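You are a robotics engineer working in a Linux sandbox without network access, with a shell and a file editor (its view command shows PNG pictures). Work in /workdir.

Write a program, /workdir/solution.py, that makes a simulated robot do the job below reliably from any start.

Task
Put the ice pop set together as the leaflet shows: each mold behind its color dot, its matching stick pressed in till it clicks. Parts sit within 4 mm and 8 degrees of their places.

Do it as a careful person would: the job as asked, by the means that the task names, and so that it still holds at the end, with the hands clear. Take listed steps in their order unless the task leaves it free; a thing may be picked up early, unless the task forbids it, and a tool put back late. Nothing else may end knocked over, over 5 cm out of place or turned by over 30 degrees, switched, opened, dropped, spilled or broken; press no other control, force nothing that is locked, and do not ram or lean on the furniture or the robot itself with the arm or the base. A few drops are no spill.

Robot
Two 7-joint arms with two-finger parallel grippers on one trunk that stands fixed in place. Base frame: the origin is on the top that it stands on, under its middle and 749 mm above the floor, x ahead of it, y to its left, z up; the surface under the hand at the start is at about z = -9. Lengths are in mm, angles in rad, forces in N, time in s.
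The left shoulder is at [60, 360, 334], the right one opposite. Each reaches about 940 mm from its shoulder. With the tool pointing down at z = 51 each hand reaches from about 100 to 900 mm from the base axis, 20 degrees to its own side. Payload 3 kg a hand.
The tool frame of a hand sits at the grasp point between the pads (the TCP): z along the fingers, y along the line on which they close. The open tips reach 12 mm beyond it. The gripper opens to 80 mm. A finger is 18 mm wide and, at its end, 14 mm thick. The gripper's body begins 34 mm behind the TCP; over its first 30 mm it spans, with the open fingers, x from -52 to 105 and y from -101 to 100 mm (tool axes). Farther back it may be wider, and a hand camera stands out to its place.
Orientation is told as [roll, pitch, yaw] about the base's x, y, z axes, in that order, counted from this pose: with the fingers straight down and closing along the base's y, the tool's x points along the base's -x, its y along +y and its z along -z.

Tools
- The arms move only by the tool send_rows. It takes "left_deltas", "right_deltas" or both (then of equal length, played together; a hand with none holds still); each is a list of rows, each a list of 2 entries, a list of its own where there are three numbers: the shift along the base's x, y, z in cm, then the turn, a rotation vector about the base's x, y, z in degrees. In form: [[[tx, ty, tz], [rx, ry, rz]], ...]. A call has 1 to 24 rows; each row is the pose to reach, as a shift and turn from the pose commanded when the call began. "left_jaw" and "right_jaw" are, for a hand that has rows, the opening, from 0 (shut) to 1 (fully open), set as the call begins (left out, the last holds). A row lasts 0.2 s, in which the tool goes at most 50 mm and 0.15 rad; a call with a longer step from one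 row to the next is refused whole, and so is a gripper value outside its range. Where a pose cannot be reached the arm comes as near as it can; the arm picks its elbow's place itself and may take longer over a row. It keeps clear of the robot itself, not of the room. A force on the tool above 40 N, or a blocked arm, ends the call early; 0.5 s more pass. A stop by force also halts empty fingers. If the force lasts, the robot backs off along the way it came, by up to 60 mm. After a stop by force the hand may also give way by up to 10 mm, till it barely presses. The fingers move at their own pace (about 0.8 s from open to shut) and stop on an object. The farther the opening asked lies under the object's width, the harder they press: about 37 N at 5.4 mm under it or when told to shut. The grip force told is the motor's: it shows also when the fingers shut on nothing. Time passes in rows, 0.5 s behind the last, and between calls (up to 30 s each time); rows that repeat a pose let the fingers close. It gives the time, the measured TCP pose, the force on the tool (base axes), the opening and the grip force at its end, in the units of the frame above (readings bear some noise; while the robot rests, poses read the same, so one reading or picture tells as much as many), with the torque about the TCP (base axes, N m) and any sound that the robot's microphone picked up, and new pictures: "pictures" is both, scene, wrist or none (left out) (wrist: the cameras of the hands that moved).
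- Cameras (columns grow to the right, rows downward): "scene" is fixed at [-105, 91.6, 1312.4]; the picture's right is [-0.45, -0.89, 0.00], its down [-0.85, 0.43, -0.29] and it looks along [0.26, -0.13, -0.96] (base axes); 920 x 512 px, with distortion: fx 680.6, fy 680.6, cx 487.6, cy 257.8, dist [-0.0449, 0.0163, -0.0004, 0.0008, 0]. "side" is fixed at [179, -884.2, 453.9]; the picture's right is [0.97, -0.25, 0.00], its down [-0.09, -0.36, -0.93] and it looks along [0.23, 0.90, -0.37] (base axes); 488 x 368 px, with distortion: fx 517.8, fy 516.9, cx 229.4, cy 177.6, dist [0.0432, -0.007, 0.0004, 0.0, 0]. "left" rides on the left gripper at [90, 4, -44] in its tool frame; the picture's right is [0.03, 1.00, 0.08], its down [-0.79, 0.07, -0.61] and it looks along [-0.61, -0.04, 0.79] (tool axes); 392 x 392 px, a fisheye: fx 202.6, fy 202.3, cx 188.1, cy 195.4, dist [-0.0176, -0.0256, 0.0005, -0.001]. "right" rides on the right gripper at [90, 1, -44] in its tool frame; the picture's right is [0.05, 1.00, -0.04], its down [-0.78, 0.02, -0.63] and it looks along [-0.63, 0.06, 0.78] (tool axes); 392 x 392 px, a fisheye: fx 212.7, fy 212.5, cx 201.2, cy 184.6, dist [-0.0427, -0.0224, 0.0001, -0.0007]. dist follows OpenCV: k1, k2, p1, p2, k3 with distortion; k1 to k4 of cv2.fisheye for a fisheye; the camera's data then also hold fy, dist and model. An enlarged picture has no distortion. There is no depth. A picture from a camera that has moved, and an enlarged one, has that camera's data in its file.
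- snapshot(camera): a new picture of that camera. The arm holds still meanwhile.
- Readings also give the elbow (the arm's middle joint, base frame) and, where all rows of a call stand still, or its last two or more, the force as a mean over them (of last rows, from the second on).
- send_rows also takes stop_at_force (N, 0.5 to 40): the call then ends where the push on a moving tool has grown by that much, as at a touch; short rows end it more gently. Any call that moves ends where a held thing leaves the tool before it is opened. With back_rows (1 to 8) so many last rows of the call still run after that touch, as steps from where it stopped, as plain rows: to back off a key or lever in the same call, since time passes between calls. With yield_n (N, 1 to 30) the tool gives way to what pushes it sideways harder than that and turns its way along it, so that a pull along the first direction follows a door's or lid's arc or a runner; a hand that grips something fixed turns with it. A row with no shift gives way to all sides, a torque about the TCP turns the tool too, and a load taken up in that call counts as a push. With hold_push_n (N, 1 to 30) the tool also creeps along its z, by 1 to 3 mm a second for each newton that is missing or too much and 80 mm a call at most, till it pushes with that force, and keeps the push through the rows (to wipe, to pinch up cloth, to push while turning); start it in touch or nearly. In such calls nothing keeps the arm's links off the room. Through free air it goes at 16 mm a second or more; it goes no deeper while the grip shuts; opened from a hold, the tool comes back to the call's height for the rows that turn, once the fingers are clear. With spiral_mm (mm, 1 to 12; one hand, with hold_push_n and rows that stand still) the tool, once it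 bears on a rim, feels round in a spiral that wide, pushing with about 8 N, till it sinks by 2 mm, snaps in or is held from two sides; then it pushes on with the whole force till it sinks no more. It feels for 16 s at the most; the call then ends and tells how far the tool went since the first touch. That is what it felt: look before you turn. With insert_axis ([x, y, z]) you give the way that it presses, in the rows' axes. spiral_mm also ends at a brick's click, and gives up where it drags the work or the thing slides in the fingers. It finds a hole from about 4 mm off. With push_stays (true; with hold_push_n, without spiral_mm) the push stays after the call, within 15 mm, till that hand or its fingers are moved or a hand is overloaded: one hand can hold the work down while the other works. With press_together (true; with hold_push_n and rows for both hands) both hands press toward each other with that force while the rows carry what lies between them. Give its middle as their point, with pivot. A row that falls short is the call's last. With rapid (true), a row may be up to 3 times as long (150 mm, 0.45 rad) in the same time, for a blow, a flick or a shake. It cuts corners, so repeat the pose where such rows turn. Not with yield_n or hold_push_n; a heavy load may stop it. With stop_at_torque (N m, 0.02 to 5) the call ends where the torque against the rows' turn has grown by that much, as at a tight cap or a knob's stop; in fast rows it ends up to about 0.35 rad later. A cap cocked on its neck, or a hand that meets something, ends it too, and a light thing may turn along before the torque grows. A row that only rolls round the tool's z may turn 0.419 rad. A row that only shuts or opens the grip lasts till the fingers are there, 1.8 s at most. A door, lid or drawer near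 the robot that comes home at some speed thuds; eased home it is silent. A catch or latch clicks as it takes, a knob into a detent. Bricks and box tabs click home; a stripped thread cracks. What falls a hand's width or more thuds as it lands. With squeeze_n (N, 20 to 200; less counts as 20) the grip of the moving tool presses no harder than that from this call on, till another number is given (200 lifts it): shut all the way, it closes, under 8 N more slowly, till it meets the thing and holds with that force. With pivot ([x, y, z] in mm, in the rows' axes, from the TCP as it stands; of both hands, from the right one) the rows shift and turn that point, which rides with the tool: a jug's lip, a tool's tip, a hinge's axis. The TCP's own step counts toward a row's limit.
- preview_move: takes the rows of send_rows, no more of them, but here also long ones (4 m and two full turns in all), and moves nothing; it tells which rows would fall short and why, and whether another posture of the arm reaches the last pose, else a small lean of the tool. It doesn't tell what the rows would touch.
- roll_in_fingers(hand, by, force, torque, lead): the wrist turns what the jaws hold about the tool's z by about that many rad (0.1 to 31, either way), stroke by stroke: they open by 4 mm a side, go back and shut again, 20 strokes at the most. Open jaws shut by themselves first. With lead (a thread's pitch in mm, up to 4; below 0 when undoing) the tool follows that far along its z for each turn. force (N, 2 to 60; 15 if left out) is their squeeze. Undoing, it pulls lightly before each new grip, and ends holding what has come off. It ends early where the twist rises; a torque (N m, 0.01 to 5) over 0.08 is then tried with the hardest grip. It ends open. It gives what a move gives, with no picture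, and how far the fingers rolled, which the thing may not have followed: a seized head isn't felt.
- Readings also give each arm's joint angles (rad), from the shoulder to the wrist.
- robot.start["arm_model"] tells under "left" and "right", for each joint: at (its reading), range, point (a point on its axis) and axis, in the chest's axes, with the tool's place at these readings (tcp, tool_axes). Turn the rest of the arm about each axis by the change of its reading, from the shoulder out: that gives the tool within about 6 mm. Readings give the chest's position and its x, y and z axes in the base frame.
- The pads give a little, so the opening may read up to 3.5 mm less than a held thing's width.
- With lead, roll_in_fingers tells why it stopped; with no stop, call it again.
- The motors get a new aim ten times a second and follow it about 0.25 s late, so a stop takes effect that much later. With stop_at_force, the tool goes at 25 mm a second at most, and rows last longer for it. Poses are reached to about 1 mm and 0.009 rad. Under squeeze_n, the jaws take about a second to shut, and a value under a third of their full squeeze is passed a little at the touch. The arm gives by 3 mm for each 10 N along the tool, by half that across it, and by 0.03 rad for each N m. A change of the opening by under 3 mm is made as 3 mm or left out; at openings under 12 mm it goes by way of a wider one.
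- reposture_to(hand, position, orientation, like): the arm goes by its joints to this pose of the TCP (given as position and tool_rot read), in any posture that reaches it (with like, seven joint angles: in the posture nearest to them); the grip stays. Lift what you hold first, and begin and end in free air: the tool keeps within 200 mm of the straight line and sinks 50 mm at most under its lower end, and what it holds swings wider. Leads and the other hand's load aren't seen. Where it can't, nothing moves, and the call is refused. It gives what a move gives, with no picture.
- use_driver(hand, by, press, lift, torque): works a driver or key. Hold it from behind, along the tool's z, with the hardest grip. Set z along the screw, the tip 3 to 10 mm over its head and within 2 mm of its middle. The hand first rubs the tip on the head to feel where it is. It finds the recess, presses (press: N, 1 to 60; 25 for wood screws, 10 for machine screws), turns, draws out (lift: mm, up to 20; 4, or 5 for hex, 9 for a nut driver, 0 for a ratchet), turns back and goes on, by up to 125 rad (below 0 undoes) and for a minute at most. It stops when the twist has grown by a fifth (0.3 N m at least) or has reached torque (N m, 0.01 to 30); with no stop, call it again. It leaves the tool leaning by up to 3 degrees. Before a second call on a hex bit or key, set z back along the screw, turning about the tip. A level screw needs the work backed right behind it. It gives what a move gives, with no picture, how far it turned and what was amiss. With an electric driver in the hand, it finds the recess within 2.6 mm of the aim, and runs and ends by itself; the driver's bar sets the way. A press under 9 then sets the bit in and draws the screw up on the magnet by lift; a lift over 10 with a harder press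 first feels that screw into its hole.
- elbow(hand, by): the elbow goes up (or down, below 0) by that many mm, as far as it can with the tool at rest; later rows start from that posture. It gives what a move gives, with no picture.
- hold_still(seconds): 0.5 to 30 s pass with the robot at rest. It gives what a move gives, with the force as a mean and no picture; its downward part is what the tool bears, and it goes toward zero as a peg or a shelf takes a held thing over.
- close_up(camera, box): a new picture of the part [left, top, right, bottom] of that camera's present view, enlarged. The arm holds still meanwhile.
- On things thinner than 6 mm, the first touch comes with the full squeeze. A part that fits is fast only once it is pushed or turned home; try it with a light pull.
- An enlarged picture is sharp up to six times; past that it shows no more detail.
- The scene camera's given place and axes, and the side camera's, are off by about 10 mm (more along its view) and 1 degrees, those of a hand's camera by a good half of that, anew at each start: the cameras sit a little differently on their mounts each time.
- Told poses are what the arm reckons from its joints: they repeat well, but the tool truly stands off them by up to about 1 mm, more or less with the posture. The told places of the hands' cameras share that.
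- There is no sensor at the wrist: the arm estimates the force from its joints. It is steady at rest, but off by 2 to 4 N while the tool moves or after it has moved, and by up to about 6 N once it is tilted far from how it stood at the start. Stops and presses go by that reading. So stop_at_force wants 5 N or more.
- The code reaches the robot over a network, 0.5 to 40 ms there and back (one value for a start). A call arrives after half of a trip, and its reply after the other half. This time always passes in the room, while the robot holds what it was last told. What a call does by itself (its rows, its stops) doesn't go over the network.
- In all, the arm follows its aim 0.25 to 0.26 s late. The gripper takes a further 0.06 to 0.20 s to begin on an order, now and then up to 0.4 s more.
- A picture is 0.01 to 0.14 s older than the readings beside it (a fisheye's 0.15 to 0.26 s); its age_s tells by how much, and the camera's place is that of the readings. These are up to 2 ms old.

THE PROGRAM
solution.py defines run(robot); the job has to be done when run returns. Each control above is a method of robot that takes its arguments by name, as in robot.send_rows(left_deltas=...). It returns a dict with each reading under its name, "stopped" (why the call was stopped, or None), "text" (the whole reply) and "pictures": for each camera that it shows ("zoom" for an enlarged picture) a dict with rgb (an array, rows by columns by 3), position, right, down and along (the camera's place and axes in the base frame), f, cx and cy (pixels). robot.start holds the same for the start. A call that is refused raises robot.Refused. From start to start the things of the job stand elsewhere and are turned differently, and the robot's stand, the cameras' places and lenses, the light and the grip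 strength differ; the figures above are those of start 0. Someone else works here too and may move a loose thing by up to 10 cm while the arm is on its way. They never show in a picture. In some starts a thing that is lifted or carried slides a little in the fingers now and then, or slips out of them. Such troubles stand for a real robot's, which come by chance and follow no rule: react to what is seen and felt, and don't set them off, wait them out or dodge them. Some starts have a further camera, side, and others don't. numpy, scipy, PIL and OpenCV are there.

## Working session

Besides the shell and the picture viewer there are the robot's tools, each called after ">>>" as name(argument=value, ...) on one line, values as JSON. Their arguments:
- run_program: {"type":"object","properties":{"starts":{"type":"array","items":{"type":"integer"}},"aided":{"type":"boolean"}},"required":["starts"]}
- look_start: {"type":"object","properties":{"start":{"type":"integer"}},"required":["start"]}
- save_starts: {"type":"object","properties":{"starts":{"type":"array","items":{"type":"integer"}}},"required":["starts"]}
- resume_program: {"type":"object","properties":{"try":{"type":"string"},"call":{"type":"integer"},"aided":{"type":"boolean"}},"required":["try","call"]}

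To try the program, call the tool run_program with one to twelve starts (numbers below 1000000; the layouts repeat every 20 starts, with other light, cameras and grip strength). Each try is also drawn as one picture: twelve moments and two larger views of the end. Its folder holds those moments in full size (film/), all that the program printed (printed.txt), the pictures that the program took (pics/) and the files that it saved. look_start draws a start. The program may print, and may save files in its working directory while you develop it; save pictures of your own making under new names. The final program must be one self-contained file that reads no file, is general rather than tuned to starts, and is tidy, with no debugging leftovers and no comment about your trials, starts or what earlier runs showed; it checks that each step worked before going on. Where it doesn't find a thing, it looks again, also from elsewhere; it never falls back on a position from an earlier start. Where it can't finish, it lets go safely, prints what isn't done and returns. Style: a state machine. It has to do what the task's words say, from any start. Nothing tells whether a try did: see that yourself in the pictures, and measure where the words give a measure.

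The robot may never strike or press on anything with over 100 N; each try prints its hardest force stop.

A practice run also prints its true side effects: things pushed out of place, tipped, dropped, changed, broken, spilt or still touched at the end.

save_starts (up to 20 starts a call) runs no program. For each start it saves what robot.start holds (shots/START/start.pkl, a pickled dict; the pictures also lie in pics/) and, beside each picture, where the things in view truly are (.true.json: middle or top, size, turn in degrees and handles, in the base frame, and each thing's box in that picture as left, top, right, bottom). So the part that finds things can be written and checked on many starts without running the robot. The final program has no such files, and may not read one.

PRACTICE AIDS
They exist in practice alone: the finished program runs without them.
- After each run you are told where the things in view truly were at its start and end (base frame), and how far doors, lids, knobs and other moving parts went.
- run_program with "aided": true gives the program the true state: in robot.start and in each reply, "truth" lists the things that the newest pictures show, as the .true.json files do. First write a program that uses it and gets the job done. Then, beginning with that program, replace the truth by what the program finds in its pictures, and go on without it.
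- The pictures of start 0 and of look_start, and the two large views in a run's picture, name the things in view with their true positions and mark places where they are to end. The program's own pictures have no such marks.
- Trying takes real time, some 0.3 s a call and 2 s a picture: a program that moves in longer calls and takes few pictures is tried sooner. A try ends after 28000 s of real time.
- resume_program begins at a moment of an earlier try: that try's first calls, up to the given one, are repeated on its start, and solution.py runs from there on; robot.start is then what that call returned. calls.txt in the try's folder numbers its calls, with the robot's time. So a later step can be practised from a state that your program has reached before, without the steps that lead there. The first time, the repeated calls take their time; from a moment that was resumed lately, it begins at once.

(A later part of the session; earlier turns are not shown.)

```bash
cd /workdir; cat dev/src/a_geometry.py dev/src/b_shapes.py dev/src/g_table.py
```

```text
"""Puts the ice pop set together, as a state machine.

The order is the leaflet's: molds of the back row, molds of the front row, then
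their sticks row by row.  A lying part is picked up by one hand and taken over
from its top end by the other, which sets it in from above.

Lengths are in mm.  A pose is a 4 x 4 matrix, in the base frame unless named otherwise.
"""
import contextlib
import functools
import heapq
import itertools
from dataclasses import dataclass, field
from enum import Enum, auto

import cv2
import numpy as np
from numpy.linalg import inv, norm
from scipy import ndimage
from scipy.optimize import least_squares, linear_sum_assignment
from scipy.spatial.transform import Rotation

# ---------------------------------------------------------------- geometry

X, Y, Z = np.eye(3)


def unit(v):
    return v / np.maximum(norm(v, axis=-1, keepdims=True), 1e-9)


def pose(axes, origin=(0, 0, 0)):
    out = np.zeros(np.shape(axes)[:-2] + (4, 4))
    out[..., :3, :3], out[..., :3, 3], out[..., 3, 3] = axes, origin, 1
    return out


def shift(x=0.0, y=0.0, z=0.0):
    return pose(np.eye(3), (x, y, z))


def turn(axis, degrees):
    return pose(Rotation.from_rotvec(axis * np.radians(degrees)).as_matrix())


def nudge(step):
    """The pose made of a shift and a rotation vector."""
    return pose(Rotation.from_rotvec(step[3:]).as_matrix(), step[:3])


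def flat_pose(x, y, z, degrees):
    return shift(x, y, z) @ turn(Z, degrees)


def facing(z, x, origin=(0, 0, 0)):
    """The pose with this z axis whose x axis is nearest to x."""
    z = unit(z)
    x = unit(x - z * (x @ z))
    return pose(np.column_stack([x, np.cross(z, x), z]), origin)


def carry(frame, points):
    return np.asarray(points, float) @ frame[:3, :3].T + frame[:3, 3]


def spin(frame):
    return Rotation.from_matrix(frame[..., :3, :3]).as_rotvec()


def apart(a, b):
    """Distance and angle (degrees) between two poses."""
    return norm(a[:3, 3] - b[:3, 3]), np.degrees(norm(spin(inv(a) @ b)))


def within(a, b, distance, degrees):
    return bool(np.all(np.less_equal(apart(a, b), (distance, degrees))))


def grid(*values):
    return np.stack(np.meshgrid(*values, indexing="ij"), -1).reshape(-1, len(values)).astype(float)


def box(x, y, z, pad=0.0):
    """A box from its ranges: a pose whose last row holds the half sizes and a rounded padding."""
    ranges = np.array([r if np.ndim(r) else (-r, r) for r in (x, y, z)], float)
    out = shift(*ranges.mean(1))
    out[3] = *(abs(ranges[:, 1] - ranges[:, 0]) / 2), pad
    return out


def capsule(start, end, radius):
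    along = np.subtract(end, start)
    out = facing(along, np.eye(3)[np.argmin(abs(along))], np.add(start, end) / 2)
    out[3] = 0, 0, norm(along) / 2, radius
    return out


def put(frame, boxes):
    """Boxes carried by a pose."""
    bare = np.array(boxes, float)
    bare[..., 3, :] = 0, 0, 0, 1
    out = frame @ bare
    out[..., 3, :] = np.asarray(boxes)[..., 3, :]
    return out


def joined(groups):
    return np.concatenate([np.zeros((0, 4, 4)), *groups])


def padded(boxes, pad):
    return boxes + np.diag([0, 0, 0, pad])


def corners(boxes):
    signs = grid((-1, 1), (-1, 1), (-1, 1))
    return np.concatenate([carry(b, signs * b[3, :3]) for b in boxes])


def clearance(groups, obstacles, enough=30.0):
    """For each group of boxes, the least gap to the obstacles, by separating axes."""
    boxes = groups.reshape(-1, 4, 4)
    beyond = sum(np.maximum(abs(boxes[:, :3, 3] @ axis.T - (obstacles[:, :3, 3] * axis).sum(1)) - half, 0) ** 2
                 for axis, half in zip(obstacles[:, :3, :3].transpose(2, 0, 1), obstacles[:, 3, :3].T))
    radii = norm(boxes[:, 3, :3], axis=1) + boxes[:, 3, 3]
    i, j = np.nonzero(beyond < (radii[:, None] + obstacles[:, 3, 3] + enough) ** 2)
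    a, b = boxes[i], obstacles[j]
    link = (b[:, :3, 3] - a[:, :3, 3])[:, None]
    edges_a, edges_b = a[:, :3, :3].swapaxes(1, 2), b[:, :3, :3].swapaxes(1, 2)
    edges = np.concatenate([edges_a, edges_b], 1)
    crossed = np.cross(edges_a[:, :, None], edges_b[:, None]).reshape(-1, 9, 3)
    sideways = link - edges * (edges * link).sum(2, keepdims=True)
    axes = unit(np.concatenate([edges, crossed, sideways, link], 1) + 1e-6)
    gaps = abs((axes * link).sum(2))
    for one in (a, b):
        gaps -= (abs(axes @ one[:, :3, :3]) * one[:, None, 3, :3]).sum(2) + one[:, None, 3, 3]
    out = np.full(len(boxes), float(enough))
    np.minimum.at(out, i, gaps.max(1))
    return out.reshape(groups.shape[:-2]).min(-1)


def hidden(eye, points, boxes):
    """Which points lie in or behind one of the boxes, as seen from the eye."""
    start = np.einsum("bi,bij->bj", eye - boxes[:, :3, 3], boxes[:, :3, :3])
    ray = np.einsum("ni,bij->nbj", points - eye, boxes[:, :3, :3]) + 1e-9
    half = boxes[:, 3, :3] + boxes[:, 3, 3:] + 1
    one, other = (-half - start) / ray, (half - start) / ray
    enter, leave = np.minimum(one, other).max(2), np.maximum(one, other).min(2)
    return ((enter < leave) & (enter < 1) & (enter > 0)).any(1)


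# ---------------------------------------------------------------- the things, at their nominal size

HUES = {"red": 3, "orange": 25, "yellow": 50, "green": 120, "blue": 221, "purple": 274}
STAND_HEIGHT, DOT_RADIUS, SEAT_HEIGHT = 49.5, 5.8, 42.0
# The stand's frame lies in the middle of its top plate, with y toward the back row.
SLOTS = np.array([(x, y, 0.0) for y in (32, -32) for x in (68, 0, -68)])
DOTS = SLOTS - 21 * Y
STAND_RIM = np.array([(-108, -64.4, 0), (-108, 64.4, 0), (108, 64.4, 0), (108, -64.4, 0)])
PLATE_SPOTS = np.concatenate([grid((-90, -68, -34, 0, 34, 68, 90), (-8, 55), [0]), grid((-34, 34), (-32, 32), [0])])
# The frames of leaflet, tray and board lie on the table.  The leaflet leans back along its x.
LEAFLET_SHEET = np.array([(0, -210, 0), (0, 210, 0), (152, 210, 265), (152, -210, 265)], float)
LEAFLET_BOXES = np.array([put(turn(Y, 30), box((0, 10), 210, (0, 305), 3)), box((110, 195), 210, (0, 190), 3)])
TRAY_RIM = np.array([(-130, -135, 14), (-130, 135, 14), (130, 135, 14), (130, -135, 14)], float)
BOARD_HEIGHT = 66.0


def loft(*rings):
    """The corner points of a convex piece from rounded rectangles: (z, half x, half y, radius)."""
    angles = np.radians(grid((0, 90, 180, 270), (0.1, 30, 60, 89.9)).sum(1))
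    ways = np.column_stack([np.cos(angles), np.sin(angles), 0 * angles])
    return np.concatenate([np.sign(ways) * (x - r, y - r, 0) + r * ways + z * Z for z, x, y, r in rings])


class Shape:
    """A union of convex pieces.  A rest is a turn in which it can lie, and its height over the table there."""

    def __init__(self, pieces, scale, rests=()):
        self.pieces = [piece * scale for piece in pieces]
        self.boxes = np.array([box(*zip(piece.min(0), piece.max(0))) for piece in self.pieces])
        points = np.concatenate(self.pieces)
        self.middle = (points.min(0) + points.max(0)) / 2
        self.core = max(self.boxes, key=lambda one: np.sort(one[3, :3])[1:].prod())[:3, 3]  # the middle of the broadest piece
        self.rests = [shift(z=height - carry(rest, points)[:, 2].min()) @ rest for rest, height in rests]


def stand_shape(scale):
    return Shape([loft((0, 108, 64.4, 10), (-4, 108, 64.4, 10)), loft((-44, 108, 64.4, 10), (-49.5, 108, 64.4, 10)),
                  loft((-4, 106, 55, 1), (-44, 106, 55, 1))], scale)


# The frames of mold and stick coincide when the stick is home: z up, origin in the mold's mouth.
def mold_shape(scale):
    rim = loft((-0.3, 26.3, 14.9, 4.2), (-3.2, 26.3, 14.9, 4.2))
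    body = loft((-3, 22.5, 12.0, 4), (-82, 20.1, 9.3, 4.2), (-84.4, 18.3, 7.5, 2.6))
    return Shape([rim, body], scale, [(turn(X, 86), 3), (turn(Y, 85.5), 3), (np.eye(4), 3), (turn(X, 180), 3)])


def stick_shape(scale):
    guard = loft((0.3, 27.7, 16.4, 5.8), (4.0, 27.7, 16.4, 5.8))
    handle = loft((4, 10.9, 6.1, 3), (38.6, 10.9, 6.1, 3), (40.8, 10, 5.2, 2.1), (41.7, 7.9, 3.1, 0.1))
    plug = loft((0.5, 21.4, 10.4, 3), (-3.1, 21.4, 10.4, 3), (-6.3, 19.1, 8.1, 1.5))
    blade = loft((-6, 6.2, 1.35, 1.3), (-57, 6.2, 1.35, 1.3))
    lying = [(turn(axis, degrees), 0) for axis, degrees in ((X, 75), (X, 106), (Y, 69), (Y, 115))]
    return Shape([guard, handle, plug, blade], scale, [(np.eye(4), 15 * scale), *lying])


# ---------------------------------------------------------------- what is known of the table

@dataclass(eq=False)
class Grasp:
    """The tool's pose in a part's frame.  With a top grasp the part can be set in; a plain one is square to it."""
    tool: np.ndarray
    width: float
    opening: float
    cost: float
    top: bool
    plain: bool


def list_grasps(tops, sides, scale):
    """Grasps from the top and from the sides.  A site is (closing axis, height, width, cost), the best one first."""
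    grasps = []
    leans = [180] + [180 + way * lean for lean in (15, 30, 38, 45, 52) for way in (1, -1)]
    kinds = (True, tops, leans, (0,), (14, 8)), (False, sides, range(90, 450, 15), (1, 4, 7, 10, 12), (13, 7))
    for top, sites, angles, backs, spares in kinds:
        for site, degrees, back, spare, way in itertools.product(sites, angles, backs, spares, (1, -1)):
            closing, height, width, cost = site
            along = carry(turn(closing, degrees), Z)
            tool = facing(along, way * np.cross(closing, along), height * scale * Z - back * along)
            plain = site is sites[0] and degrees % 180 == angles[0] % 180 and (back, spare) == (backs[0], spares[0])
            if back < 8 or width > 20:
                grasps.append(Grasp(tool, width * scale, width * scale + spare, cost + (back / 9) ** 4 + 8 / spare, top, plain))
    return grasps


def mold_grasps(scale):
    sides = [(X, -54, 42.4, 0.0), (X, -44, 43.0, 0.3), (X, -66, 41.7, 0.5), (X, -26, 44.1, 0.8),
             (Y, -54, 21.1, 0.0), (Y, -44, 21.8, 0.3), (Y, -70, 20.0, 0.5)]
    return list_grasps([(Y, -5, 29.5, 0.0)], sides, scale)


def stick_grasps(scale):
    sides = [(X, -24, 12.4, 0.0), (X, -36, 12.4, 0.5), (X, 22, 21.8, 0.3),
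             (Y, -24, 2.8, 0.2), (Y, -36, 2.8, 0.7), (Y, 22, 12.2, 0.3)]
    tops = [(closing, height, width, cost + (height - 19) / 5)
            for closing, width, cost in ((Y, 12.2, 0.0), (X, 21.8, 1.5)) for height in (19, 26, 34)]
    return list_grasps(tops, sides, scale)


def nearest_way_round(place, like):
    """A part looks the same after half a turn about its length."""
    return place if like is None or place[:3, 0] @ like[:3, 0] > 0 else place @ turn(Z, 180)


@dataclass(eq=False)
class Part:
    color: str
    kind: str
    slot: int
    shape: Shape
    grasps: list
    pose: np.ndarray = None
    home: np.ndarray = None
    placed: bool = False
    clicked: bool = False
    setbacks: int = 0
    yields_to: "Part" = None  # the part for whose sake it is to be laid aside
    hints: list = field(default_factory=list)  # where to look for it while it is lost
    failed: list = field(default_factory=list)  # the picks that went wrong

    def __str__(self):
        return f"{self.color} {self.kind}"

    @property
    def step(self):
        """The leaflet's order: molds before sticks, the back row before the front row."""
        return self.kind == "stick", self.slot // 3

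    @property
    def middle(self):
        return carry(self.pose, self.shape.middle)


class Table:
    """The poses of the things as last seen.  A part that is held or lost has none."""

    def __init__(self, stand, scale, colors):
        self.stand, self.scale = stand, scale
        self.level = stand[2, 3] - STAND_HEIGHT * scale
        self.stand_shape = stand_shape(scale)
        self.leaflet = self.tray = joined([])
        self.tray_frame = None
        kinds = [("mold", mold_shape(scale), mold_grasps(scale)), ("stick", stick_shape(scale), stick_grasps(scale))]
        self.parts = [Part(color, kind, slot, shape, grasps)
                      for kind, shape, grasps in kinds for slot, color in enumerate(colors)]

    def twin(self, part):
        return next(other for other in self.parts if other.slot == part.slot and other is not part)

    def seat(self, part):
        """Where the part belongs: a mold in its slot, a stick in its mold."""
        twin = self.twin(part)
        if part.kind == "stick" and twin.placed:
            return twin.pose
        return self.stand @ shift(*(SLOTS[part.slot] + SEAT_HEIGHT * Z) * self.scale)

    def in_its_mold(self, part, place):
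        offset = inv(self.seat(part)) @ place
        return part.kind == "stick" and norm(offset[:2, 3]) < 22 and abs(offset[2, 3]) < 40 and offset[2, 2] > 0.85

    def in_stand(self, part):
        return part.placed or part.pose is not None and self.in_its_mold(part, part.pose)

    def note(self, part, place):
        part.pose, part.hints = place, []
        standing = place[2, 2] > 0.98 and abs(place[2, 3] - self.level - part.shape.rests[0][2, 3]) < 8
        if part.kind == "stick" and standing:
            if part.home is not None and apart(part.home, place)[0] > 12:
                self.move_board(nearest_way_round(place, part.home) @ inv(part.home))
            part.home = place

    def lose(self, part, place=None):
        """Forgets a part's pose.  It will be looked for at the given place first, then where it was."""
        part.hints = [carry(hint, part.shape.middle) for hint in (place, part.pose) if hint is not None] + part.hints
        part.pose, part.placed = None, False

    def move_board(self, move):
        for part in self.parts:
            if part.home is not None:
                part.home = move @ part.home

    def note_stand(self, place):
        """What sits in the stand goes along with it."""
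        place = flat_pose(*place[:2, 3], self.stand[2, 3], np.degrees(spin(place)[2]))
        for part in list(filter(self.in_stand, self.parts)):
            self.note(part, place @ inv(self.stand) @ part.pose)
        self.stand = place

    def note_tray(self, frame, scale):
        x, y, z = TRAY_RIM[2] * scale - Z
        walls = [box(way * np.array([x - 8, x]), y, (0, z)) for way in (1, -1)]
        walls += [box(x, way * np.array([y - 8, y]), (0, z)) for way in (1, -1)]
        self.tray_frame, self.tray = frame, put(frame, np.array([*walls, box(x, y, (0, 2))]))

    def board(self):
        """The sticks' board, as a box round the places where they stood."""
        homes = [part.home[:2, 3] for part in self.parts if part.home is not None]
        if not homes:
            return joined([])
        middle, size, degrees = cv2.minAreaRect(np.float32(homes))
        x, y = np.array(size) / 2 + 42 * self.scale
        return put(flat_pose(*middle, self.level, degrees), box(x, y, (0, BOARD_HEIGHT * self.scale)))[None]

    def part_boxes(self, but=()):
        return joined(put(part.pose, part.shape.boxes)
                      for part in self.parts if part.pose is not None and part not in but)

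    def in_the_way(self, part):
        """The stray parts that lie over this part's seat."""
        way = put(self.seat(part), box(24 * self.scale, 13 * self.scale, (-SEAT_HEIGHT * self.scale, 100)))[None]
        return [other for other in self.parts if other is not part and other.pose is not None and not other.placed
                and clearance(put(other.pose, other.shape.boxes)[None], way)[0] < 1]

    def stand_box(self):
        return put(self.stand, box(108 * self.scale, 64.4 * self.scale, (-STAND_HEIGHT * self.scale, 0)))[None]

    def screens(self, but=()):
        """What may hide a part."""
        return joined([self.part_boxes(but), self.stand_box(), self.board(), self.leaflet])

    def obstacles(self, but=()):
        return joined([self.screens(but), self.tray, [box(1500, 1500, (self.level - 100, self.level))]])
```

```bash
cd /workdir; cat dev/src/d_view.py dev/src/f_parts.py dev/src/h_rig.py
```

```text
# ---------------------------------------------------------------- pictures

def told_camera(picture):
    return pose(np.column_stack([picture["right"], picture["down"], picture["along"]]), picture["position"])


def raw_pixels(lens, local):
    """Where points given in a camera's frame fall in its plain picture."""
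    radius = np.maximum(norm(local[:, :2], axis=1), 1e-9)
    angle = np.minimum(np.arctan2(radius, local[:, 2]), 1.1)
    ideal = angle if lens.get("model") == "fisheye" else np.tan(angle)
    k1, k2 = lens.get("dist", (0, 0))[:2]
    bent = ideal * (1 + k1 * ideal ** 2 + k2 * ideal ** 4)
    return local[:, :2] * (lens["f"] * bent / radius)[:, None] + (lens["cx"], lens["cy"])


def sample(image, pixels):
    """Values of an image at a 2-D array of pixel positions."""
    return cv2.remap(image, pixels.astype(np.float32), None, cv2.INTER_LINEAR, borderMode=cv2.BORDER_REPLICATE)


def ramp(values, low, high):
    return np.clip((values - low) / (high - low), 0, 1)


def hue_gap(hue, other):
    return abs((hue - other + 180) % 360 - 180)


class View:
    """An enlarged picture with its camera's pose, and the bits of the robot that may be in the way."""

    def __init__(self, name, picture, camera, white, blinds):
        self.rgb = (picture["rgb"] / white).astype(np.float32)
        self.hsv = cv2.cvtColor(cv2.GaussianBlur(self.rgb, (0, 0), 0.8), cv2.COLOR_RGB2HSV)
        self.focal, self.middle = picture["f"], np.array([picture["cx"], picture["cy"]])
        self.name, self.camera, self.blinds = name, camera, blinds

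    @property
    def eye(self):
        return self.camera[:3, 3]

    def depth(self, points):
        return np.maximum((points - self.eye) @ self.camera[:3, 2], 1.0)

    def pixels(self, points):
        across = (points - self.eye) @ self.camera[:3, :2]
        return self.focal * across / self.depth(points)[..., None] + self.middle

    def covers(self, pixels, border=2):
        return ((pixels >= border) & (pixels < np.array(self.rgb.shape[1::-1]) - 1 - border)).all(-1)

    def rays(self, pixels):
        return (pixels - self.middle) / self.focal @ self.camera[:3, :2].T + self.camera[:3, 2]

    def on_level(self, pixels, z):
        rays = self.rays(pixels)
        return self.eye + rays * (z - self.eye[2]) / rays[..., 2:]

    def tint(self, hue, leeway):
        """How strongly each pixel has this hue."""
        hues, saturation, value = np.moveaxis(self.hsv, 2, 0)
        return saturation * ramp(hue_gap(hues, hue), 2.2 * leeway, leeway) * ramp(value, 2, 12)

    def paleness(self):
        return -np.minimum(self.hsv[..., 1], 0.35)


# ---------------------------------------------------------------- finding the parts

def outline(view, pieces, count=160):
    """Points on the visible silhouette of convex pieces, and their outward normals in the picture."""
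    polygons = []
    for piece in pieces:
        pixels = view.pixels(piece)
        order = cv2.convexHull(pixels.astype(np.float32), returnPoints=False)[:, 0]
        order = np.r_[order, order[0]]
        edges = np.diff(pixels[order], axis=0)
        run = np.r_[0, np.cumsum(norm(edges, axis=1))]
        polygons.append((piece[order], pixels[order[1:]], unit(edges[:, ::-1] * (1, -1)), run))
    spacing = sum(polygon[3][-1] for polygon in polygons) / count
    points, normals = [], []
    for own, (loop, _, outward, run) in enumerate(polygons):
        at = np.arange(spacing / 2, run[-1], spacing)
        spots = np.column_stack([np.interp(at, run, loop[:, axis]) for axis in range(3)])
        pixels = view.pixels(spots)
        keep = np.ones(len(at), bool)
        for other, (_, rim, facing_out, _) in enumerate(polygons):
            if other != own:
                keep &= (pixels @ facing_out.T > (rim * facing_out).sum(1)).any(1)
        points.append(spots[keep])
        normals.append(outward[np.searchsorted(run, at) - 1][keep])
    return np.concatenate(points), np.concatenate(normals)


@dataclass
class Sight:
    """A view, an image of it in which one thing is bright, and boxes of what may hide the thing or blend with it."""
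    view: View
    image: np.ndarray
    screens: np.ndarray
    alike: np.ndarray


def edge_misses(sight, pieces, reach):
    """Along the silhouette: its points, the way out, how far off the image's edge lies (mm) and how sharp it is."""
    view = sight.view
    points, normals = outline(view, pieces)
    pixels = view.pixels(points)
    shown = (view.covers(pixels, 4) & ~hidden(view.eye, points, joined([view.blinds, sight.screens]))
             & ~hidden(view.eye, 3 * points - 2 * view.eye, sight.alike))
    points, normals, pixels = points[shown], normals[shown], pixels[shown]
    if not shown.any():
        return points, points, np.zeros(0), np.zeros(0)
    grain = view.depth(points) / view.focal
    pitch = np.maximum(reach / 8 / grain, 0.7)

    def across(image, steps):
        return sample(image, pixels[:, None] + (normals * pitch[:, None])[:, None] * steps[..., None])

    profile = across(sight.image, np.arange(-10.5, 11))
    means = (profile[:, :-2] + profile[:, 1:-1] + profile[:, 2:]) / 3
    drop = means[:, :-3] - means[:, 3:]
    steps = np.arange(-8, 9)
    best = (drop * (1 - 0.5 * (steps / 8) ** 2)).argmax(1)
    # The edge lies where the colors of its two sides are mixed half and half.
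    place = steps[best]
    for _ in range(2):
        colors = across(view.rgb, place[:, None] + np.arange(-4.5, 5))
        colors -= colors[:, -2:].mean(1, keepdims=True)
        contrast = colors[:, :2].mean(1, keepdims=True)
        shares = (colors[:, 2:-2] * contrast).sum(2) / ((contrast ** 2).sum(2) + 1)
        place = place + np.clip(shares, 0, 1).sum(1) - 3
    slant = (normals * (pixels - view.middle)).sum(1, keepdims=True) / view.focal
    outward = np.hstack([normals, -slant]) @ view.camera[:3, :3].T
    return points, outward, place * pitch * grain, drop[np.arange(len(best)), best]


def fit(shape, guess, sights, frame, spread, reach=10.0):
    """Refines a pose till the silhouette meets the edges.  Gives the pose and the share of the silhouette that does.

    `spread` tells how far the pose may shift and turn along the axes of `frame`.
    """
    moved, spread, support = np.zeros(6), np.array(spread), 0.0
    grain = max(sight.view.depth(guess[:3, 3]) / sight.view.focal for sight in sights)
    for span in np.r_[reach, np.geomspace(reach, 2, 8)]:
        place = frame @ nudge(moved) @ inv(frame) @ guess
        pieces = [carry(place, piece) for piece in shape.pieces]
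        points, outward, misses, sharpness = map(np.concatenate, zip(*(edge_misses(s, pieces, span) for s in sights)))
        if len(points) < 15:
            return guess, 0.0
        outward = outward @ frame[:3, :3]
        effect = np.hstack([outward, np.cross(carry(inv(frame), points) - moved[:3], outward)])
        step = np.zeros(6)
        for slack in (span, span / 2, span / 2.5):
            weights = 0.5 * ramp(sharpness, 0.04, 0.25) / (1 + ((misses - effect @ step) / slack) ** 2) ** 2
            step = np.linalg.solve(effect.T @ (effect * weights[:, None]) + np.diag(spread ** -2.0),
                                   effect.T @ (weights * misses) - moved / spread ** 2)
        moved += step
        support = np.mean(ramp(abs(misses - effect @ step) - grain / 2, 1.5, 0.5) * ramp(sharpness, 0.03, 0.1))
    return frame @ nudge(moved) @ inv(frame) @ guess, support


PATCH_PITCH, PATCH_SIZE = 2.0, 80


@dataclass
class Patch:
    """A patch of color as it falls on a level plane from the camera's eye, cut out round its middle."""
    eye: np.ndarray
    middle: np.ndarray
    mask: np.ndarray

    def match(self, pieces):
        """How well the pieces' silhouette covers the patch, and the shift that lays it there."""
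        flats = [self.eye + (piece - self.eye) * (self.middle - self.eye)[2] / (piece - self.eye)[:, 2:]
                 for piece in pieces]
        canvas = np.zeros_like(self.mask)
        for flat in flats:
            cells = (flat - self.middle)[:, 1::-1] / PATCH_PITCH + (PATCH_SIZE - 1) / 2
            cv2.fillConvexPoly(canvas, cv2.convexHull(np.round(cells).astype(np.int32)), 1.0)
        moments = cv2.moments(canvas + 1e-6)
        centre = np.array([moments["m10"], moments["m01"]]) / moments["m00"]
        canvas = cv2.getRectSubPix(canvas, canvas.shape, centre)
        offset = ((PATCH_SIZE - 1) / 2 - centre[::-1]) * PATCH_PITCH
        return np.minimum(canvas, self.mask).sum() / np.maximum(canvas, self.mask).sum(), offset


def find_patches(sight, centre, reach, decoys):
    """The patches of about a part's size within reach of `centre`, the sharpest first, but for those on the decoys."""
    view = sight.view
    span = np.arange(-reach, reach, PATCH_PITCH)
    pixels = view.pixels((grid(span, span, [0]) + centre).reshape(len(span), len(span), 3))
    top = sample(sight.image, pixels) * view.covers(pixels)
    for points in (corners([decoy]) for decoy in decoys):
        rays = points - view.eye
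        flat = view.eye + rays * (centre - view.eye)[2] / np.minimum(rays[:, 2:], -20)
        cv2.fillConvexPoly(top, cv2.convexHull(np.int32((flat - centre + reach)[:, 1::-1] / PATCH_PITCH)), 0.0)
    window = np.ones((3, 3), np.uint8)
    contrast = cv2.morphologyEx(top, cv2.MORPH_GRADIENT, window)
    found = []
    for level in (0.15, 0.3, 0.45, 0.57, 0.67, 0.75, 0.82):
        solid = ndimage.binary_fill_holes(top > level).astype(np.uint8)
        count, labels, stats, middles = cv2.connectedComponentsWithStats(solid, connectivity=4)
        rims = solid > cv2.erode(solid, window)
        for label in range(1, count):
            area = stats[label, 4] * PATCH_PITCH ** 2
            if 500 < area < 9000 and np.mean(top[labels == label] > level) > 0.6:
                sharpness = np.percentile(contrast[rims & (labels == label)], 25)
                middle = centre + np.r_[middles[label, ::-1] * PATCH_PITCH - reach, 0]
                if sharpness > 0.12:
                    mask = cv2.getRectSubPix((labels == label).astype(np.float32), (PATCH_SIZE,) * 2, middles[label])
                    found.append((sharpness, Patch(view.eye, middle, mask)))
    patches = []
    for _, patch in sorted(found, key=lambda entry: -entry[0]):
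        if not any(norm(patch.middle - other.middle) < 4 and 0.75 < patch.mask.sum() / other.mask.sum() < 1.33
                   for other in patches):
            patches.append(patch)
    return patches


def crossing(patches):
    """The point nearest to the sight lines of the patches, and how far off the worst of them passes."""
    across = [np.eye(3) - np.outer(*[unit(patch.middle - patch.eye)] * 2) for patch in patches]
    point = np.linalg.lstsq(sum(across), sum(a @ patch.eye for a, patch in zip(across, patches)), rcond=None)[0]
    return point, max(norm(a @ (point - patch.eye)) for a, patch in zip(across, patches))


def guess_poses(shape, patches, places):
    """(Overlap, pose) for each of the poses, shifted to where it makes these patches, one for each view."""
    guesses = []
    for place in places:
        middle = carry(place, shape.middle)
        if len(patches) > 1:
            spot = crossing(patches)[0]
        else:
            ray = patches[0].middle - patches[0].eye
            spot = patches[0].eye + ray * (middle - patches[0].eye)[2] / ray[2]
        place = shift(*(spot - middle)) @ place
        scores, offsets = zip(*(patch.match([carry(place, piece) for piece in shape.pieces]) for patch in patches))
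        guesses.append((np.mean(scores), shift(*np.mean(offsets, axis=0)) @ place))
    return guesses


def find_panel(view, rim, guess, reach, swivel, stretch=0.0):
    """The level pose and scale of a flat four-cornered panel that is paler than what lies round it, and its score."""
    sides = np.roll(rim, -1, 0) - rim
    spots = (rim + np.linspace(0.08, 0.92, 14)[:, None, None] * sides).reshape(-1, 3)
    outward = np.tile(unit(np.roll(sides, 1, 0)), (14, 1))
    radius = norm(sides, axis=1).max() / 2
    image = view.paleness()
    best = (-np.inf, guess, 1.0)
    spans = reach, np.radians(swivel) * radius, stretch * radius
    for pitch in (12, 5, 2):
        _, start, size = best
        shifts, turns, growths = (pitch * np.arange(-(span // pitch), span // pitch + 1) for span in spans)
        shifts = grid(shifts, shifts, [0])
        blurred = cv2.GaussianBlur(image, (0, 0), pitch / 4 * view.focal / view.depth(start[:3, 3]))
        for arc, growth in itertools.product(turns, growths):
            frame, scale = start @ turn(Z, np.degrees(arc / radius)), size + growth / radius
            inner, outer = (view.pixels(carry(frame, spots * scale + way * outward) + shifts[:, None])
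                            for way in (-pitch, pitch))
            steps = np.clip((sample(blurred, inner) - sample(blurred, outer)) / 0.15, -1, 1)
            scores = (steps * view.covers(outer)).mean(1)
            if scores.max() > best[0]:
                best = scores.max(), shift(*shifts[scores.argmax()]) @ frame, scale
        spans = [min(span, 1.3 * pitch) for span in spans]
        best = (best[0] if pitch == 2 else -np.inf), *best[1:]
    return best


# ---------------------------------------------------------------- driving the robot

class Setback(Exception):
    """A step didn't work out; the text says how."""


class Rig:
    """The robot's controls in terms of calibrated poses."""

    def __init__(self, robot):
        self.robot = robot
        self.reading = dict(robot.start)
        chest = pose(np.transpose(self.reading["chest axes"]), self.reading["chest position"])
        self.arms = {hand: Arm(self.reading["arm_model"][hand], chest, SIDE[hand]) for hand in HANDS}
        self.lenses = {name: self.reading["pictures"].get(name) or robot.snapshot(camera=name)["pictures"][name]
                       for name in ("scene",) + HANDS}
        self.aims = {hand: self.told_tool(hand) for hand in HANDS}
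        self.brackets = {hand: inv(self.aims[hand]) @ told_camera(self.lenses[hand]) for hand in HANDS}
        side = [picture["position"] for name, picture in self.reading["pictures"].items() if name == "side"]
        self.fixtures = joined([MAST, *([capsule(top, top - 900 * Z, 60)] for top in side)])
        self.clicks = 0
        self.forget_calibration()

    def forget_calibration(self):
        self.mounts = {name: np.eye(4) for name in self.lenses}
        self.whites = {name: np.ones(3) for name in self.lenses}
        self.offsets = {hand: np.zeros(7) for hand in HANDS}

    def posture(self, hand):
        return np.array(self.reading[hand + "_joint angles"])

    def gap(self, hand):
        return self.reading[hand + "_finger_gap"]

    def force(self, hand):
        return np.array(self.reading[hand + "_wrist_force"])

    def told_tool(self, hand):
        axes = Rotation.from_euler("xyz", self.reading[hand + "_tool_rot"]).as_matrix()
        return pose(axes, self.reading[hand + "_position"]) @ DOWN

    def twists(self, hand, posture=None):
        return self.arms[hand].twists((self.posture(hand) if posture is None else posture)[None])[0][0]

    def sag(self, hand, posture=None):
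        """What turns a told pose of this arm into the true one."""
        return nudge(self.twists(hand, posture) @ self.offsets[hand])

    def tool(self, hand):
        return self.sag(hand) @ self.told_tool(hand)

    def camera(self, name, told=None):
        if name not in HANDS:
            return told_camera(self.lenses[name]) @ self.mounts[name]
        told = self.told_tool(name) @ self.brackets[name] if told is None else told
        return self.sag(name) @ told @ self.mounts[name]

    def look(self, name, points, margin=0.0):
        """An enlarged picture of the points and a margin round them."""
        lens = self.lenses[name]
        local = carry(inv(self.camera(name)), points).reshape(-1, 1, 3) + margin * np.array([X, -X, Y, -Y])
        pixels = raw_pixels(lens, local.reshape(-1, 3))
        size = np.array(lens["rgb"].shape[1::-1])
        low = np.clip(pixels.min(0), 0, size - 30)
        high = np.clip(pixels.max(0), low + 30, size)
        picture = self.robot.close_up(camera=name, box=[int(v) for v in (*low, *high)])["pictures"]["zoom"]
        blinds = joined(put(self.tool(hand), joined([finger_boxes(self.gap(hand)), PALM, *[HAND_CAMERA] * (hand != name)]))
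                        for hand in HANDS)
        return View(name, picture, self.camera(name, told_camera(picture)), self.whites[name], blinds)

    def note(self, hand, aim, reply):
        self.reading.update(reply)
        heard = " ".join(line for line in reply["text"].splitlines() if line.startswith("heard"))
        self.clicks += "snap" in heard or "click" in heard
        reached = not reply["stopped"] and "out of reach" not in reply["text"]
        self.aims[hand] = aim if reached else self.told_tool(hand)
        if "left the tool" in reply["text"]:
            raise Setback("it left the fingers")
        return reached

    def rows(self, hand, aim, pace):
        travel = (aim - self.aims[hand])[:3, 3]
        swing = np.degrees(spin(aim @ inv(self.aims[hand])))
        count = int(np.clip(np.ceil(max(norm(travel) / pace, norm(swing) / 7)), 1, 18))
        return [[(travel * k / count / 10).tolist(), (swing * k / count).tolist()] for k in range(1, count + 1)]

    def slide(self, hand, goal, pace=30.0, rest=0, **options):
        """Moves the tool straight to a pose, by `pace` a row, and rests there.  Tells whether it got there."""
        aim = inv(self.sag(hand)) @ goal
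        rows = self.rows(hand, aim, pace)
        return self.note(hand, aim, self.robot.send_rows(**{hand + "_deltas": rows + rows[-1:] * rest}, **options))

    def aim(self, hand):
        return self.sag(hand) @ self.aims[hand]

    def settle(self, hand):
        self.slide(hand, self.aim(hand), rest=1)

    def open(self, hand, gap):
        self.slide(hand, self.aim(hand), rest=2, **{hand + "_jaw": min(gap / FULL_GAP, 1.0)})

    def shut(self, hand, squeeze):
        """Shuts the fingers gently, then as hard as asked."""
        for newtons, rest in ((20, 4), (squeeze, 2)):
            self.slide(hand, self.aim(hand), rest=rest, squeeze_n=newtons, **{hand + "_jaw": 0.0})

    def swing(self, hand, goal, posture):
        """Moves the arm by its joints to a pose.  Tells whether it got there."""
        aim = inv(self.sag(hand, posture)) @ goal
        angles = Rotation.from_matrix((aim @ DOWN)[:3, :3]).as_euler("xyz")
        return self.note(hand, aim, self.robot.reposture_to(
            hand=hand, position=aim[:3, 3].tolist(), orientation=angles.tolist(), like=posture.tolist()))
```

```bash
cd /workdir; cat dev/fake.py; cat dev/vw.py; cat dev/pr.sh; cat dev/at.py; cat dev/sub.py; sed -n 1,50p dev/src/c_arm.py; ls runs | tail -15; df -h /workdir | tail -1
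```

```text
from data import *
import json
COL=['yellow','orange','red','purple','blue','green']
def truth(n):
    N={}
    for f in glob.glob(f'/workdir/shots/{n}/pics/*.true.json'):
        for t in json.load(open(f))['things']: N[t['name']]=t
    return N
class FR:
    class Refused(Exception): pass
    def __init__(s,n): s.start=pickle.load(open(f'/workdir/shots/{n}/start.pkl','rb'))
class FakeRig(Rig):
    n=0
    def told_tool(s,h): return s.arms[h].tools(s.posture(h)[None])[0]
    def swing(s,h,g,q): s.reading[h+'_joint angles']=q; s.n+=1
    def slide(s,h,g,**k):
        q,ok=s.arms[h].solve(g[None],s.posture(h)[None]); s.reading[h+'_joint angles']=q[0]
        if not ok[0]: print('SLIDE FAIL')
    def open(s,h,g): s.reading[h+'_finger_gap']=g
DBG=[]
def world(n):
    T=truth(n); st=T['ice pop stand']; sc=st['size'][0]/216
    tb=Table(flat_pose(*st['centre'][:2],st['foot_top_z'][1],st['yaw']),sc,COL)
    l=T['leaflet']; tb.leaflet=put(flat_pose(*l['centre'][:2],tb.level,l['yaw']+90)@shift(-96),LEAFLET_BOXES)
    if 'mold tray' in T: t=T['mold tray']; tb.note_tray(flat_pose(*t['centre'][:2],tb.level,t['yaw']+90),t['size'][0]/270)
    for p in tb.parts:
        t=T[f'{p.color} ice pop {p.kind}']; tb.note(p,flat_pose(*t['centre'],t['yaw'])@turn(X,t['tilt'])@shift(*-p.shape.middle))
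    rig=FakeRig(FR(n)); return tb,rig,Mover(rig,tb.obstacles)
def do(tb,rig,mv,p):
    o=''; s=tb.seat(p); seats=[s,s@turn(Z,180)]
    for rep in range(3):
        k=mv.plan_pick(p,p.pose,s); c,h,g,q,L=k.cost,k.hand,k.grasp,k.posture,k.lift
        if h is None: raise Setback('no grasp')
        tool=p.pose@g.tool; mv.park(OTHER[h]); rig.open(h,g.opening)
        mv.travel(h,tool@shift(z=-L),q); [rig.slide(h,tool@shift(z=-d)) for d in (55,0)]; rig.open(h,g.width)
        room=clearance(put(tool,hand_boxes(g.opening))[None],mv.around(h,but=[p]))[0]
        o+=h[0].upper()+'f'*int(abs(q[4])>1.8)+'s'*(L<LIFT)
        if c>(5.5 if g.top else 9): o+='(c%.1f t%.0f z%.0f r%.0f w%.0f)'%(c,np.degrees(np.arccos(-tool[2,2])),g.tool[2,3]/tb.scale,room,g.width)
        mv.hold=Hold(h,p,g,inv(g.tool)); p.pose=None; [rig.slide(h,shift(z=d)@tool) for d in (55,L)]
        for _ in range(3):
            if g.top and (r:=mv.plan_set_down(seats,HOVER)):
                pl,q=r[0]; mv.park(OTHER[h]); mv.travel(h,shift(z=HOVER)@pl@g.tool,q)
                if not mv.watch(s): o+=' NOWATCH'
                else:
                    e=(rig.camera(OTHER[h])-s)[:3,3]@rig.tool(h)[:3,:3]; a=np.degrees(np.arctan2(abs(e[0]),abs(e[1])))
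                    if a>55: o+=' w%.0f'%a
                room=clearance(put(pl@g.tool,hand_boxes(g.width+8))[None],mv.around(h,but=[p,tb.twin(p)]))[0]
                if room<6: o+=' in%.0f'%room
                mv.hold=None; p.pose=pl; return o
            G=takeovers(p,g.tool,g.width,True); r=None
            if G and mv.setting_in(OTHER[h],p,G[0],s)<DETOUR: r=mv.plan_handover(G)
            if r is None and (lying_rest(p,g.tool)@g.tool)[2,2]>STEEP: r=mv.plan_handover(takeovers(p,g.tool,g.width,False)); o+=' SIDE'
            if r is None:
                r=mv.plan_set_down(mv.free_places(tb.level),LIFT)
                if not r: raise Setback(o+' no place')
                for pl,q in r:
                    if mv.plan_pick(p,pl,s).cost<DETOUR: break
                mv.travel(h,shift(z=LIFT)@pl@g.tool,q); mv.hold=None; tb.note(p,pl); o+=' RELAY%s '%pl[:2,3].round(); break
            H,g2,qg,qt=r; k=OTHER[h]; mv.travel(h,H@g.tool,qg); rig.open(k,g2.opening); mv.travel(k,H@g2.tool@shift(z=-70),qt); rig.slide(k,H@g2.tool); rig.open(k,g2.width)
            rig.open(h,g.opening); rig.slide(h,H@g.tool@shift(z=-80)); mv.hold=Hold(k,p,g2,inv(g2.tool)); mv.park(h); h,g=k,g2
    return o+' FAILED'
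if __name__=='__main__':
  for n in eval(sys.argv[1]):
    tb,rig,mv=world(n); t0=time.time(); out=[]
    for h in HANDS: mv.park(h)
    todo=list(tb.parts)
    while todo:
        due=[p for p in todo if p.step==todo[0].step]; cost=functools.cache(lambda p:mv.plan_pick(p,p.pose,tb.seat(p)).cost)
        p=next((p for p in due if cost(p)<8),None) or min(due,key=cost); todo.remove(p)
        try: out.append(p.color[0]+':'+do(tb,rig,mv,p))
        except Setback as e:
            import traceback; fr=traceback.extract_tb(e.__traceback__); out.append(f'{p} !! {e} '+str([(f.name,f.lineno) for f in fr[1:-2]])+(DBG.pop() if DBG else ''))
            if len(sys.argv)>2: break
            mv.hold=None; p.pose=tb.seat(p)
    print(n,' | '.join(o for o in out if len(o)>2),'swings',rig.n,round(time.time()-t0),'s',flush=True)
"""load dumped views: import vw; v,tb,eyes=vw.load('011_start6',12)"""
import sys,pickle,types
sys.path.insert(0,'/workdir/dev')
from core import *
import core
np.set_printoptions(precision=2,suppress=True,linewidth=170)
def load(run,n):
    d=pickle.load(open(f'/workdir/runs/{run}/v/{n:03d}.pkl','rb'))
    rgb=cv2.imdecode(d['png'],1)
    v=View(d['name'],dict(rgb=rgb,f=d['f'],cx=d['cx'],cy=d['cy']),d['camera'],d['white'],d['blinds']); v.d=d; v.raw=rgb; v.n=n
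    t=d['table']; tb=eyes=None
    if t:
        tb=Table(t['stand'],t['scale'],[p[0] for p in t['parts'][:6]]); tb.leaflet=t['leaflet']; tb.tray=t['tray']
        for p,q in zip(tb.parts,t['parts']):
            p.pose,p.home,p.placed=q[1:4]
        eyes=Eyes(None,tb,t['hues'])
        tb.by={str(p):p for p in tb.parts}
    return v,tb,eyes
def draw(v,items,size=640,crop=None):
    im=v.raw[...,::-1].copy(); k=size/max(im.shape[:2]); x0=y0=0
    if crop is not None:
        px=v.pixels(np.array(crop[0])); r=crop[1]*v.focal/v.depth(np.array(crop[0]))
        x0,y0=px-r; k=size/(2*r)
        im=cv2.warpAffine(im,np.array([[k,0,-k*x0],[0,k,-k*y0]]),(size,size),flags=cv2.INTER_CUBIC)
    else: im=cv2.warpAffine(im,np.array([[k,0,0],[0,k,0.]]),(size,size),flags=cv2.INTER_AREA)
    for shape,place,col in items:
        if place is None: continue
        pts,_=outline(v,[carry(place,p) for p in shape.pieces],200)
        for p in (v.pixels(pts)-(x0,y0))*k:
            if abs(p).max()<5000: cv2.circle(im,tuple(np.round(p*8).astype(int)),6,col,-1,cv2.LINE_AA,3)
    cv2.putText(im,f"{v.n} {v.name} {v.d['part']}",(4,16),0,0.55,(255,0,255),2)
    return im
def show(ims,cols=3,out='/workdir/dev/v.jpg'):
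    ims=list(ims); cols=min(cols,len(ims))
    while len(ims)%cols: ims.append(np.zeros_like(ims[0]))
    cv2.imwrite(out,np.vstack([np.hstack(ims[i:i+cols]) for i in range(0,len(ims),cols)]),[1,88])
def known(v,tb):
    if not tb: return []
    it=[(p.shape,p.pose,(0,0,0)) for p in tb.parts]+[(tb.stand_shape,tb.stand,(255,0,0))]
    h=v.d['hold']
    if h: it.append((tb.by[h[1]].shape,v.d['tools'][h[0]]@h[2],(255,255,0)))
    return it
if __name__=='__main__':
    run=sys.argv[1]; ims=[]; a=[x for x in sys.argv[2:] if x.isdigit()]
    for n in a:
        v,tb,e=load(run,int(n)); ims.append(draw(v,[] if 'raw' in sys.argv else known(v,tb),800 if len(a)<3 else 520 if len(a)<7 else 400))
    show(ims,2 if len(a) in(2,4) else 3 if len(a)<7 else 4)
#!/bin/bash
for d in "$@"; do echo "--- $d"; grep "PRINT\|DROP\|HOOKERR" /workdir/runs/$d/log.txt | awk '{t=$1; $1=""; if ($0==p) {n++} else { if (p!="") print t0, p, (n>1?"x"n:""); p=$0; n=1; t0=t } } END {print t0,p}' | sed 's/ PRINT//' | cut -c1-110; done
"""python3 dev/at.py RUN:time[:part][:cam] ... -> crops round the part's true place in the last views before that time"""
import sys,re; sys.path.insert(0,'/workdir/dev')
from vw import *
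def views_before(run,t):
    out=[]
    for l in open(f'/workdir/runs/{run}/log.txt'):
        if float(l.split()[0])>t: break
        m=re.search(r'(?:refit|search) \w+ \w+ \[([\d, ]+)\]',l)
        if m: out+= [int(x) for x in m.group(1).split(',')]
    return sorted(set(out))
if __name__=='__main__':
  ims=[]
  for a in sys.argv[1:]:
    run,t,part,cam=(a.split(':')+['',''])[:4]
    for n in views_before(run,float(t))[::-1]:
        v,tb,e=load(run,n)
        if (v.name=='scene')==(cam=='s'): break
    c,k=(part or v.d['part']).replace('_',' ').split(); tr=v.d['truth'].get(f'{c} ice pop {k}')
    mid=tr['centre'] if tr else tb.stand[:3,3]
    ims.append(draw(v,[i for i in known(v,tb) if i[0] is not tb.stand_shape],400,(mid,100)))
  show(ims,4)
def sub(f,a,b):
    f='/workdir/dev/src/'+f if '/' not in f else f
    s=open(f).read(); assert s.count(a)==1,(f,s.count(a),a); open(f,'w').write(s.replace(a,b))
def between(f,a,b,new):
    f='/workdir/dev/src/'+f if '/' not in f else f
    s=open(f).read(); i=s.index(a); j=s.index(b,i+1) if b else len(s); open(f,'w').write(s[:i]+new+s[j:])
# ---------------------------------------------------------------- the arms

HANDS = ("left", "right")
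OTHER = {"left": "right", "right": "left"}
SIDE = {"left": 1, "right": -1}
DOWN = pose(np.diag([-1.0, 1.0, -1.0]))
FULL_GAP = 80.0
PALM = np.array([box(21, 102, (-70, -35)), box(30, 102, (-108, -70)), box((-52, -21), 17, (-98, -45))])
HAND_CAMERA = np.array([capsule((96, -6, -53), (96, 6, -53), 19), capsule((30, 0, -100), (92, 0, -57), 9)])
FLANGE = np.array([capsule((0, 0, -135), (0, 0, -245), 48), box(35, (0, 85), (-148, -112), 6)])
MAST = np.array([capsule((0, 0, 0), (-180, 0, 1000), 24), box((-140, 80), 30, (0, 60), 3), box(55, 55, (0, 50))])


def finger_boxes(gap):
    slices = ((9, 0, 14, (-9, 11)), (10, 6, 20, (-19, -9)), (11, 10, 27, (-35, -19)))
    return np.array([box(width, side * (gap / 2 + np.array([inner, outer])), z)
                     for side in (-1, 1) for width, inner, outer, z in slices])


@functools.lru_cache(256)
def hand_boxes(gap):
    return joined([finger_boxes(gap), PALM, HAND_CAMERA, FLANGE])


class Arm:
    """Kinematics and bulk of one arm.  Postures are arrays of n by 7 joint angles."""

    def __init__(self, model, chest, side):
        self.rest = np.array(model["at"])
        self.low, self.high = np.array(model["range"]).T
        self.points = carry(chest, model["point"])
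        self.axes = unit(np.array(model["axis"])) @ chest[:3, :3].T
        self.screws = pose(np.cross(np.eye(3), self.axes[:, None]), np.cross(self.points, self.axes)) - np.diag([0, 0, 0, 1])
        tool_x, _, tool_z = np.array(model["tool_axes"])
        self.rest_tool = chest @ facing(tool_z, tool_x, model["tcp"])
        _, shoulder, bend, elbow, wrist, _, flange = self.points
        forearm = self.axes[4] * np.sign(self.axes[4] @ (wrist - elbow))
        inward = -side * self.axes[5]
        upper = shoulder + 0.75 * (bend - shoulder)
        links = [(0, shoulder - 65 * self.axes[1], shoulder + 65 * self.axes[1], 58),
                 (1, shoulder, upper, 60), (2, upper, elbow, 58),
                 (2, elbow - 58 * self.axes[3], elbow + 58 * self.axes[3], 57),
                 (3, elbow, wrist - 290 * forearm, 58), (3, wrist - 290 * forearm, wrist - 200 * forearm, 58),
                 (4, wrist - 180 * forearm + 55 * inward, wrist + 80 * inward, 48),
                 (4, wrist, wrist + 60 * inward, 54), (5, wrist, flange - 107 * self.rest_tool[:3, 2], 52)]
        self.link_joints = [link[0] for link in links]
        self.links = np.array([capsule(*link[1:]) for link in links])
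        foot = shoulder * (1, 1, 0)
        self.column = np.array([capsule(foot, shoulder, 60), capsule(foot, foot + 120 * Z, 92),
                                capsule(shoulder - Z, shoulder, 92), put(shift(*foot), box((-140, 70), 85, (-15, 2)))])
017_start33
017_start34
017_start36
017_start37
017_start38
017_start39
017_start55
018_start36
019_start36
020_start40
020_start44
020_start46
020_start48
020_start51
020_start58
/dev/vda        252G  5.6G   76G   7% /
```

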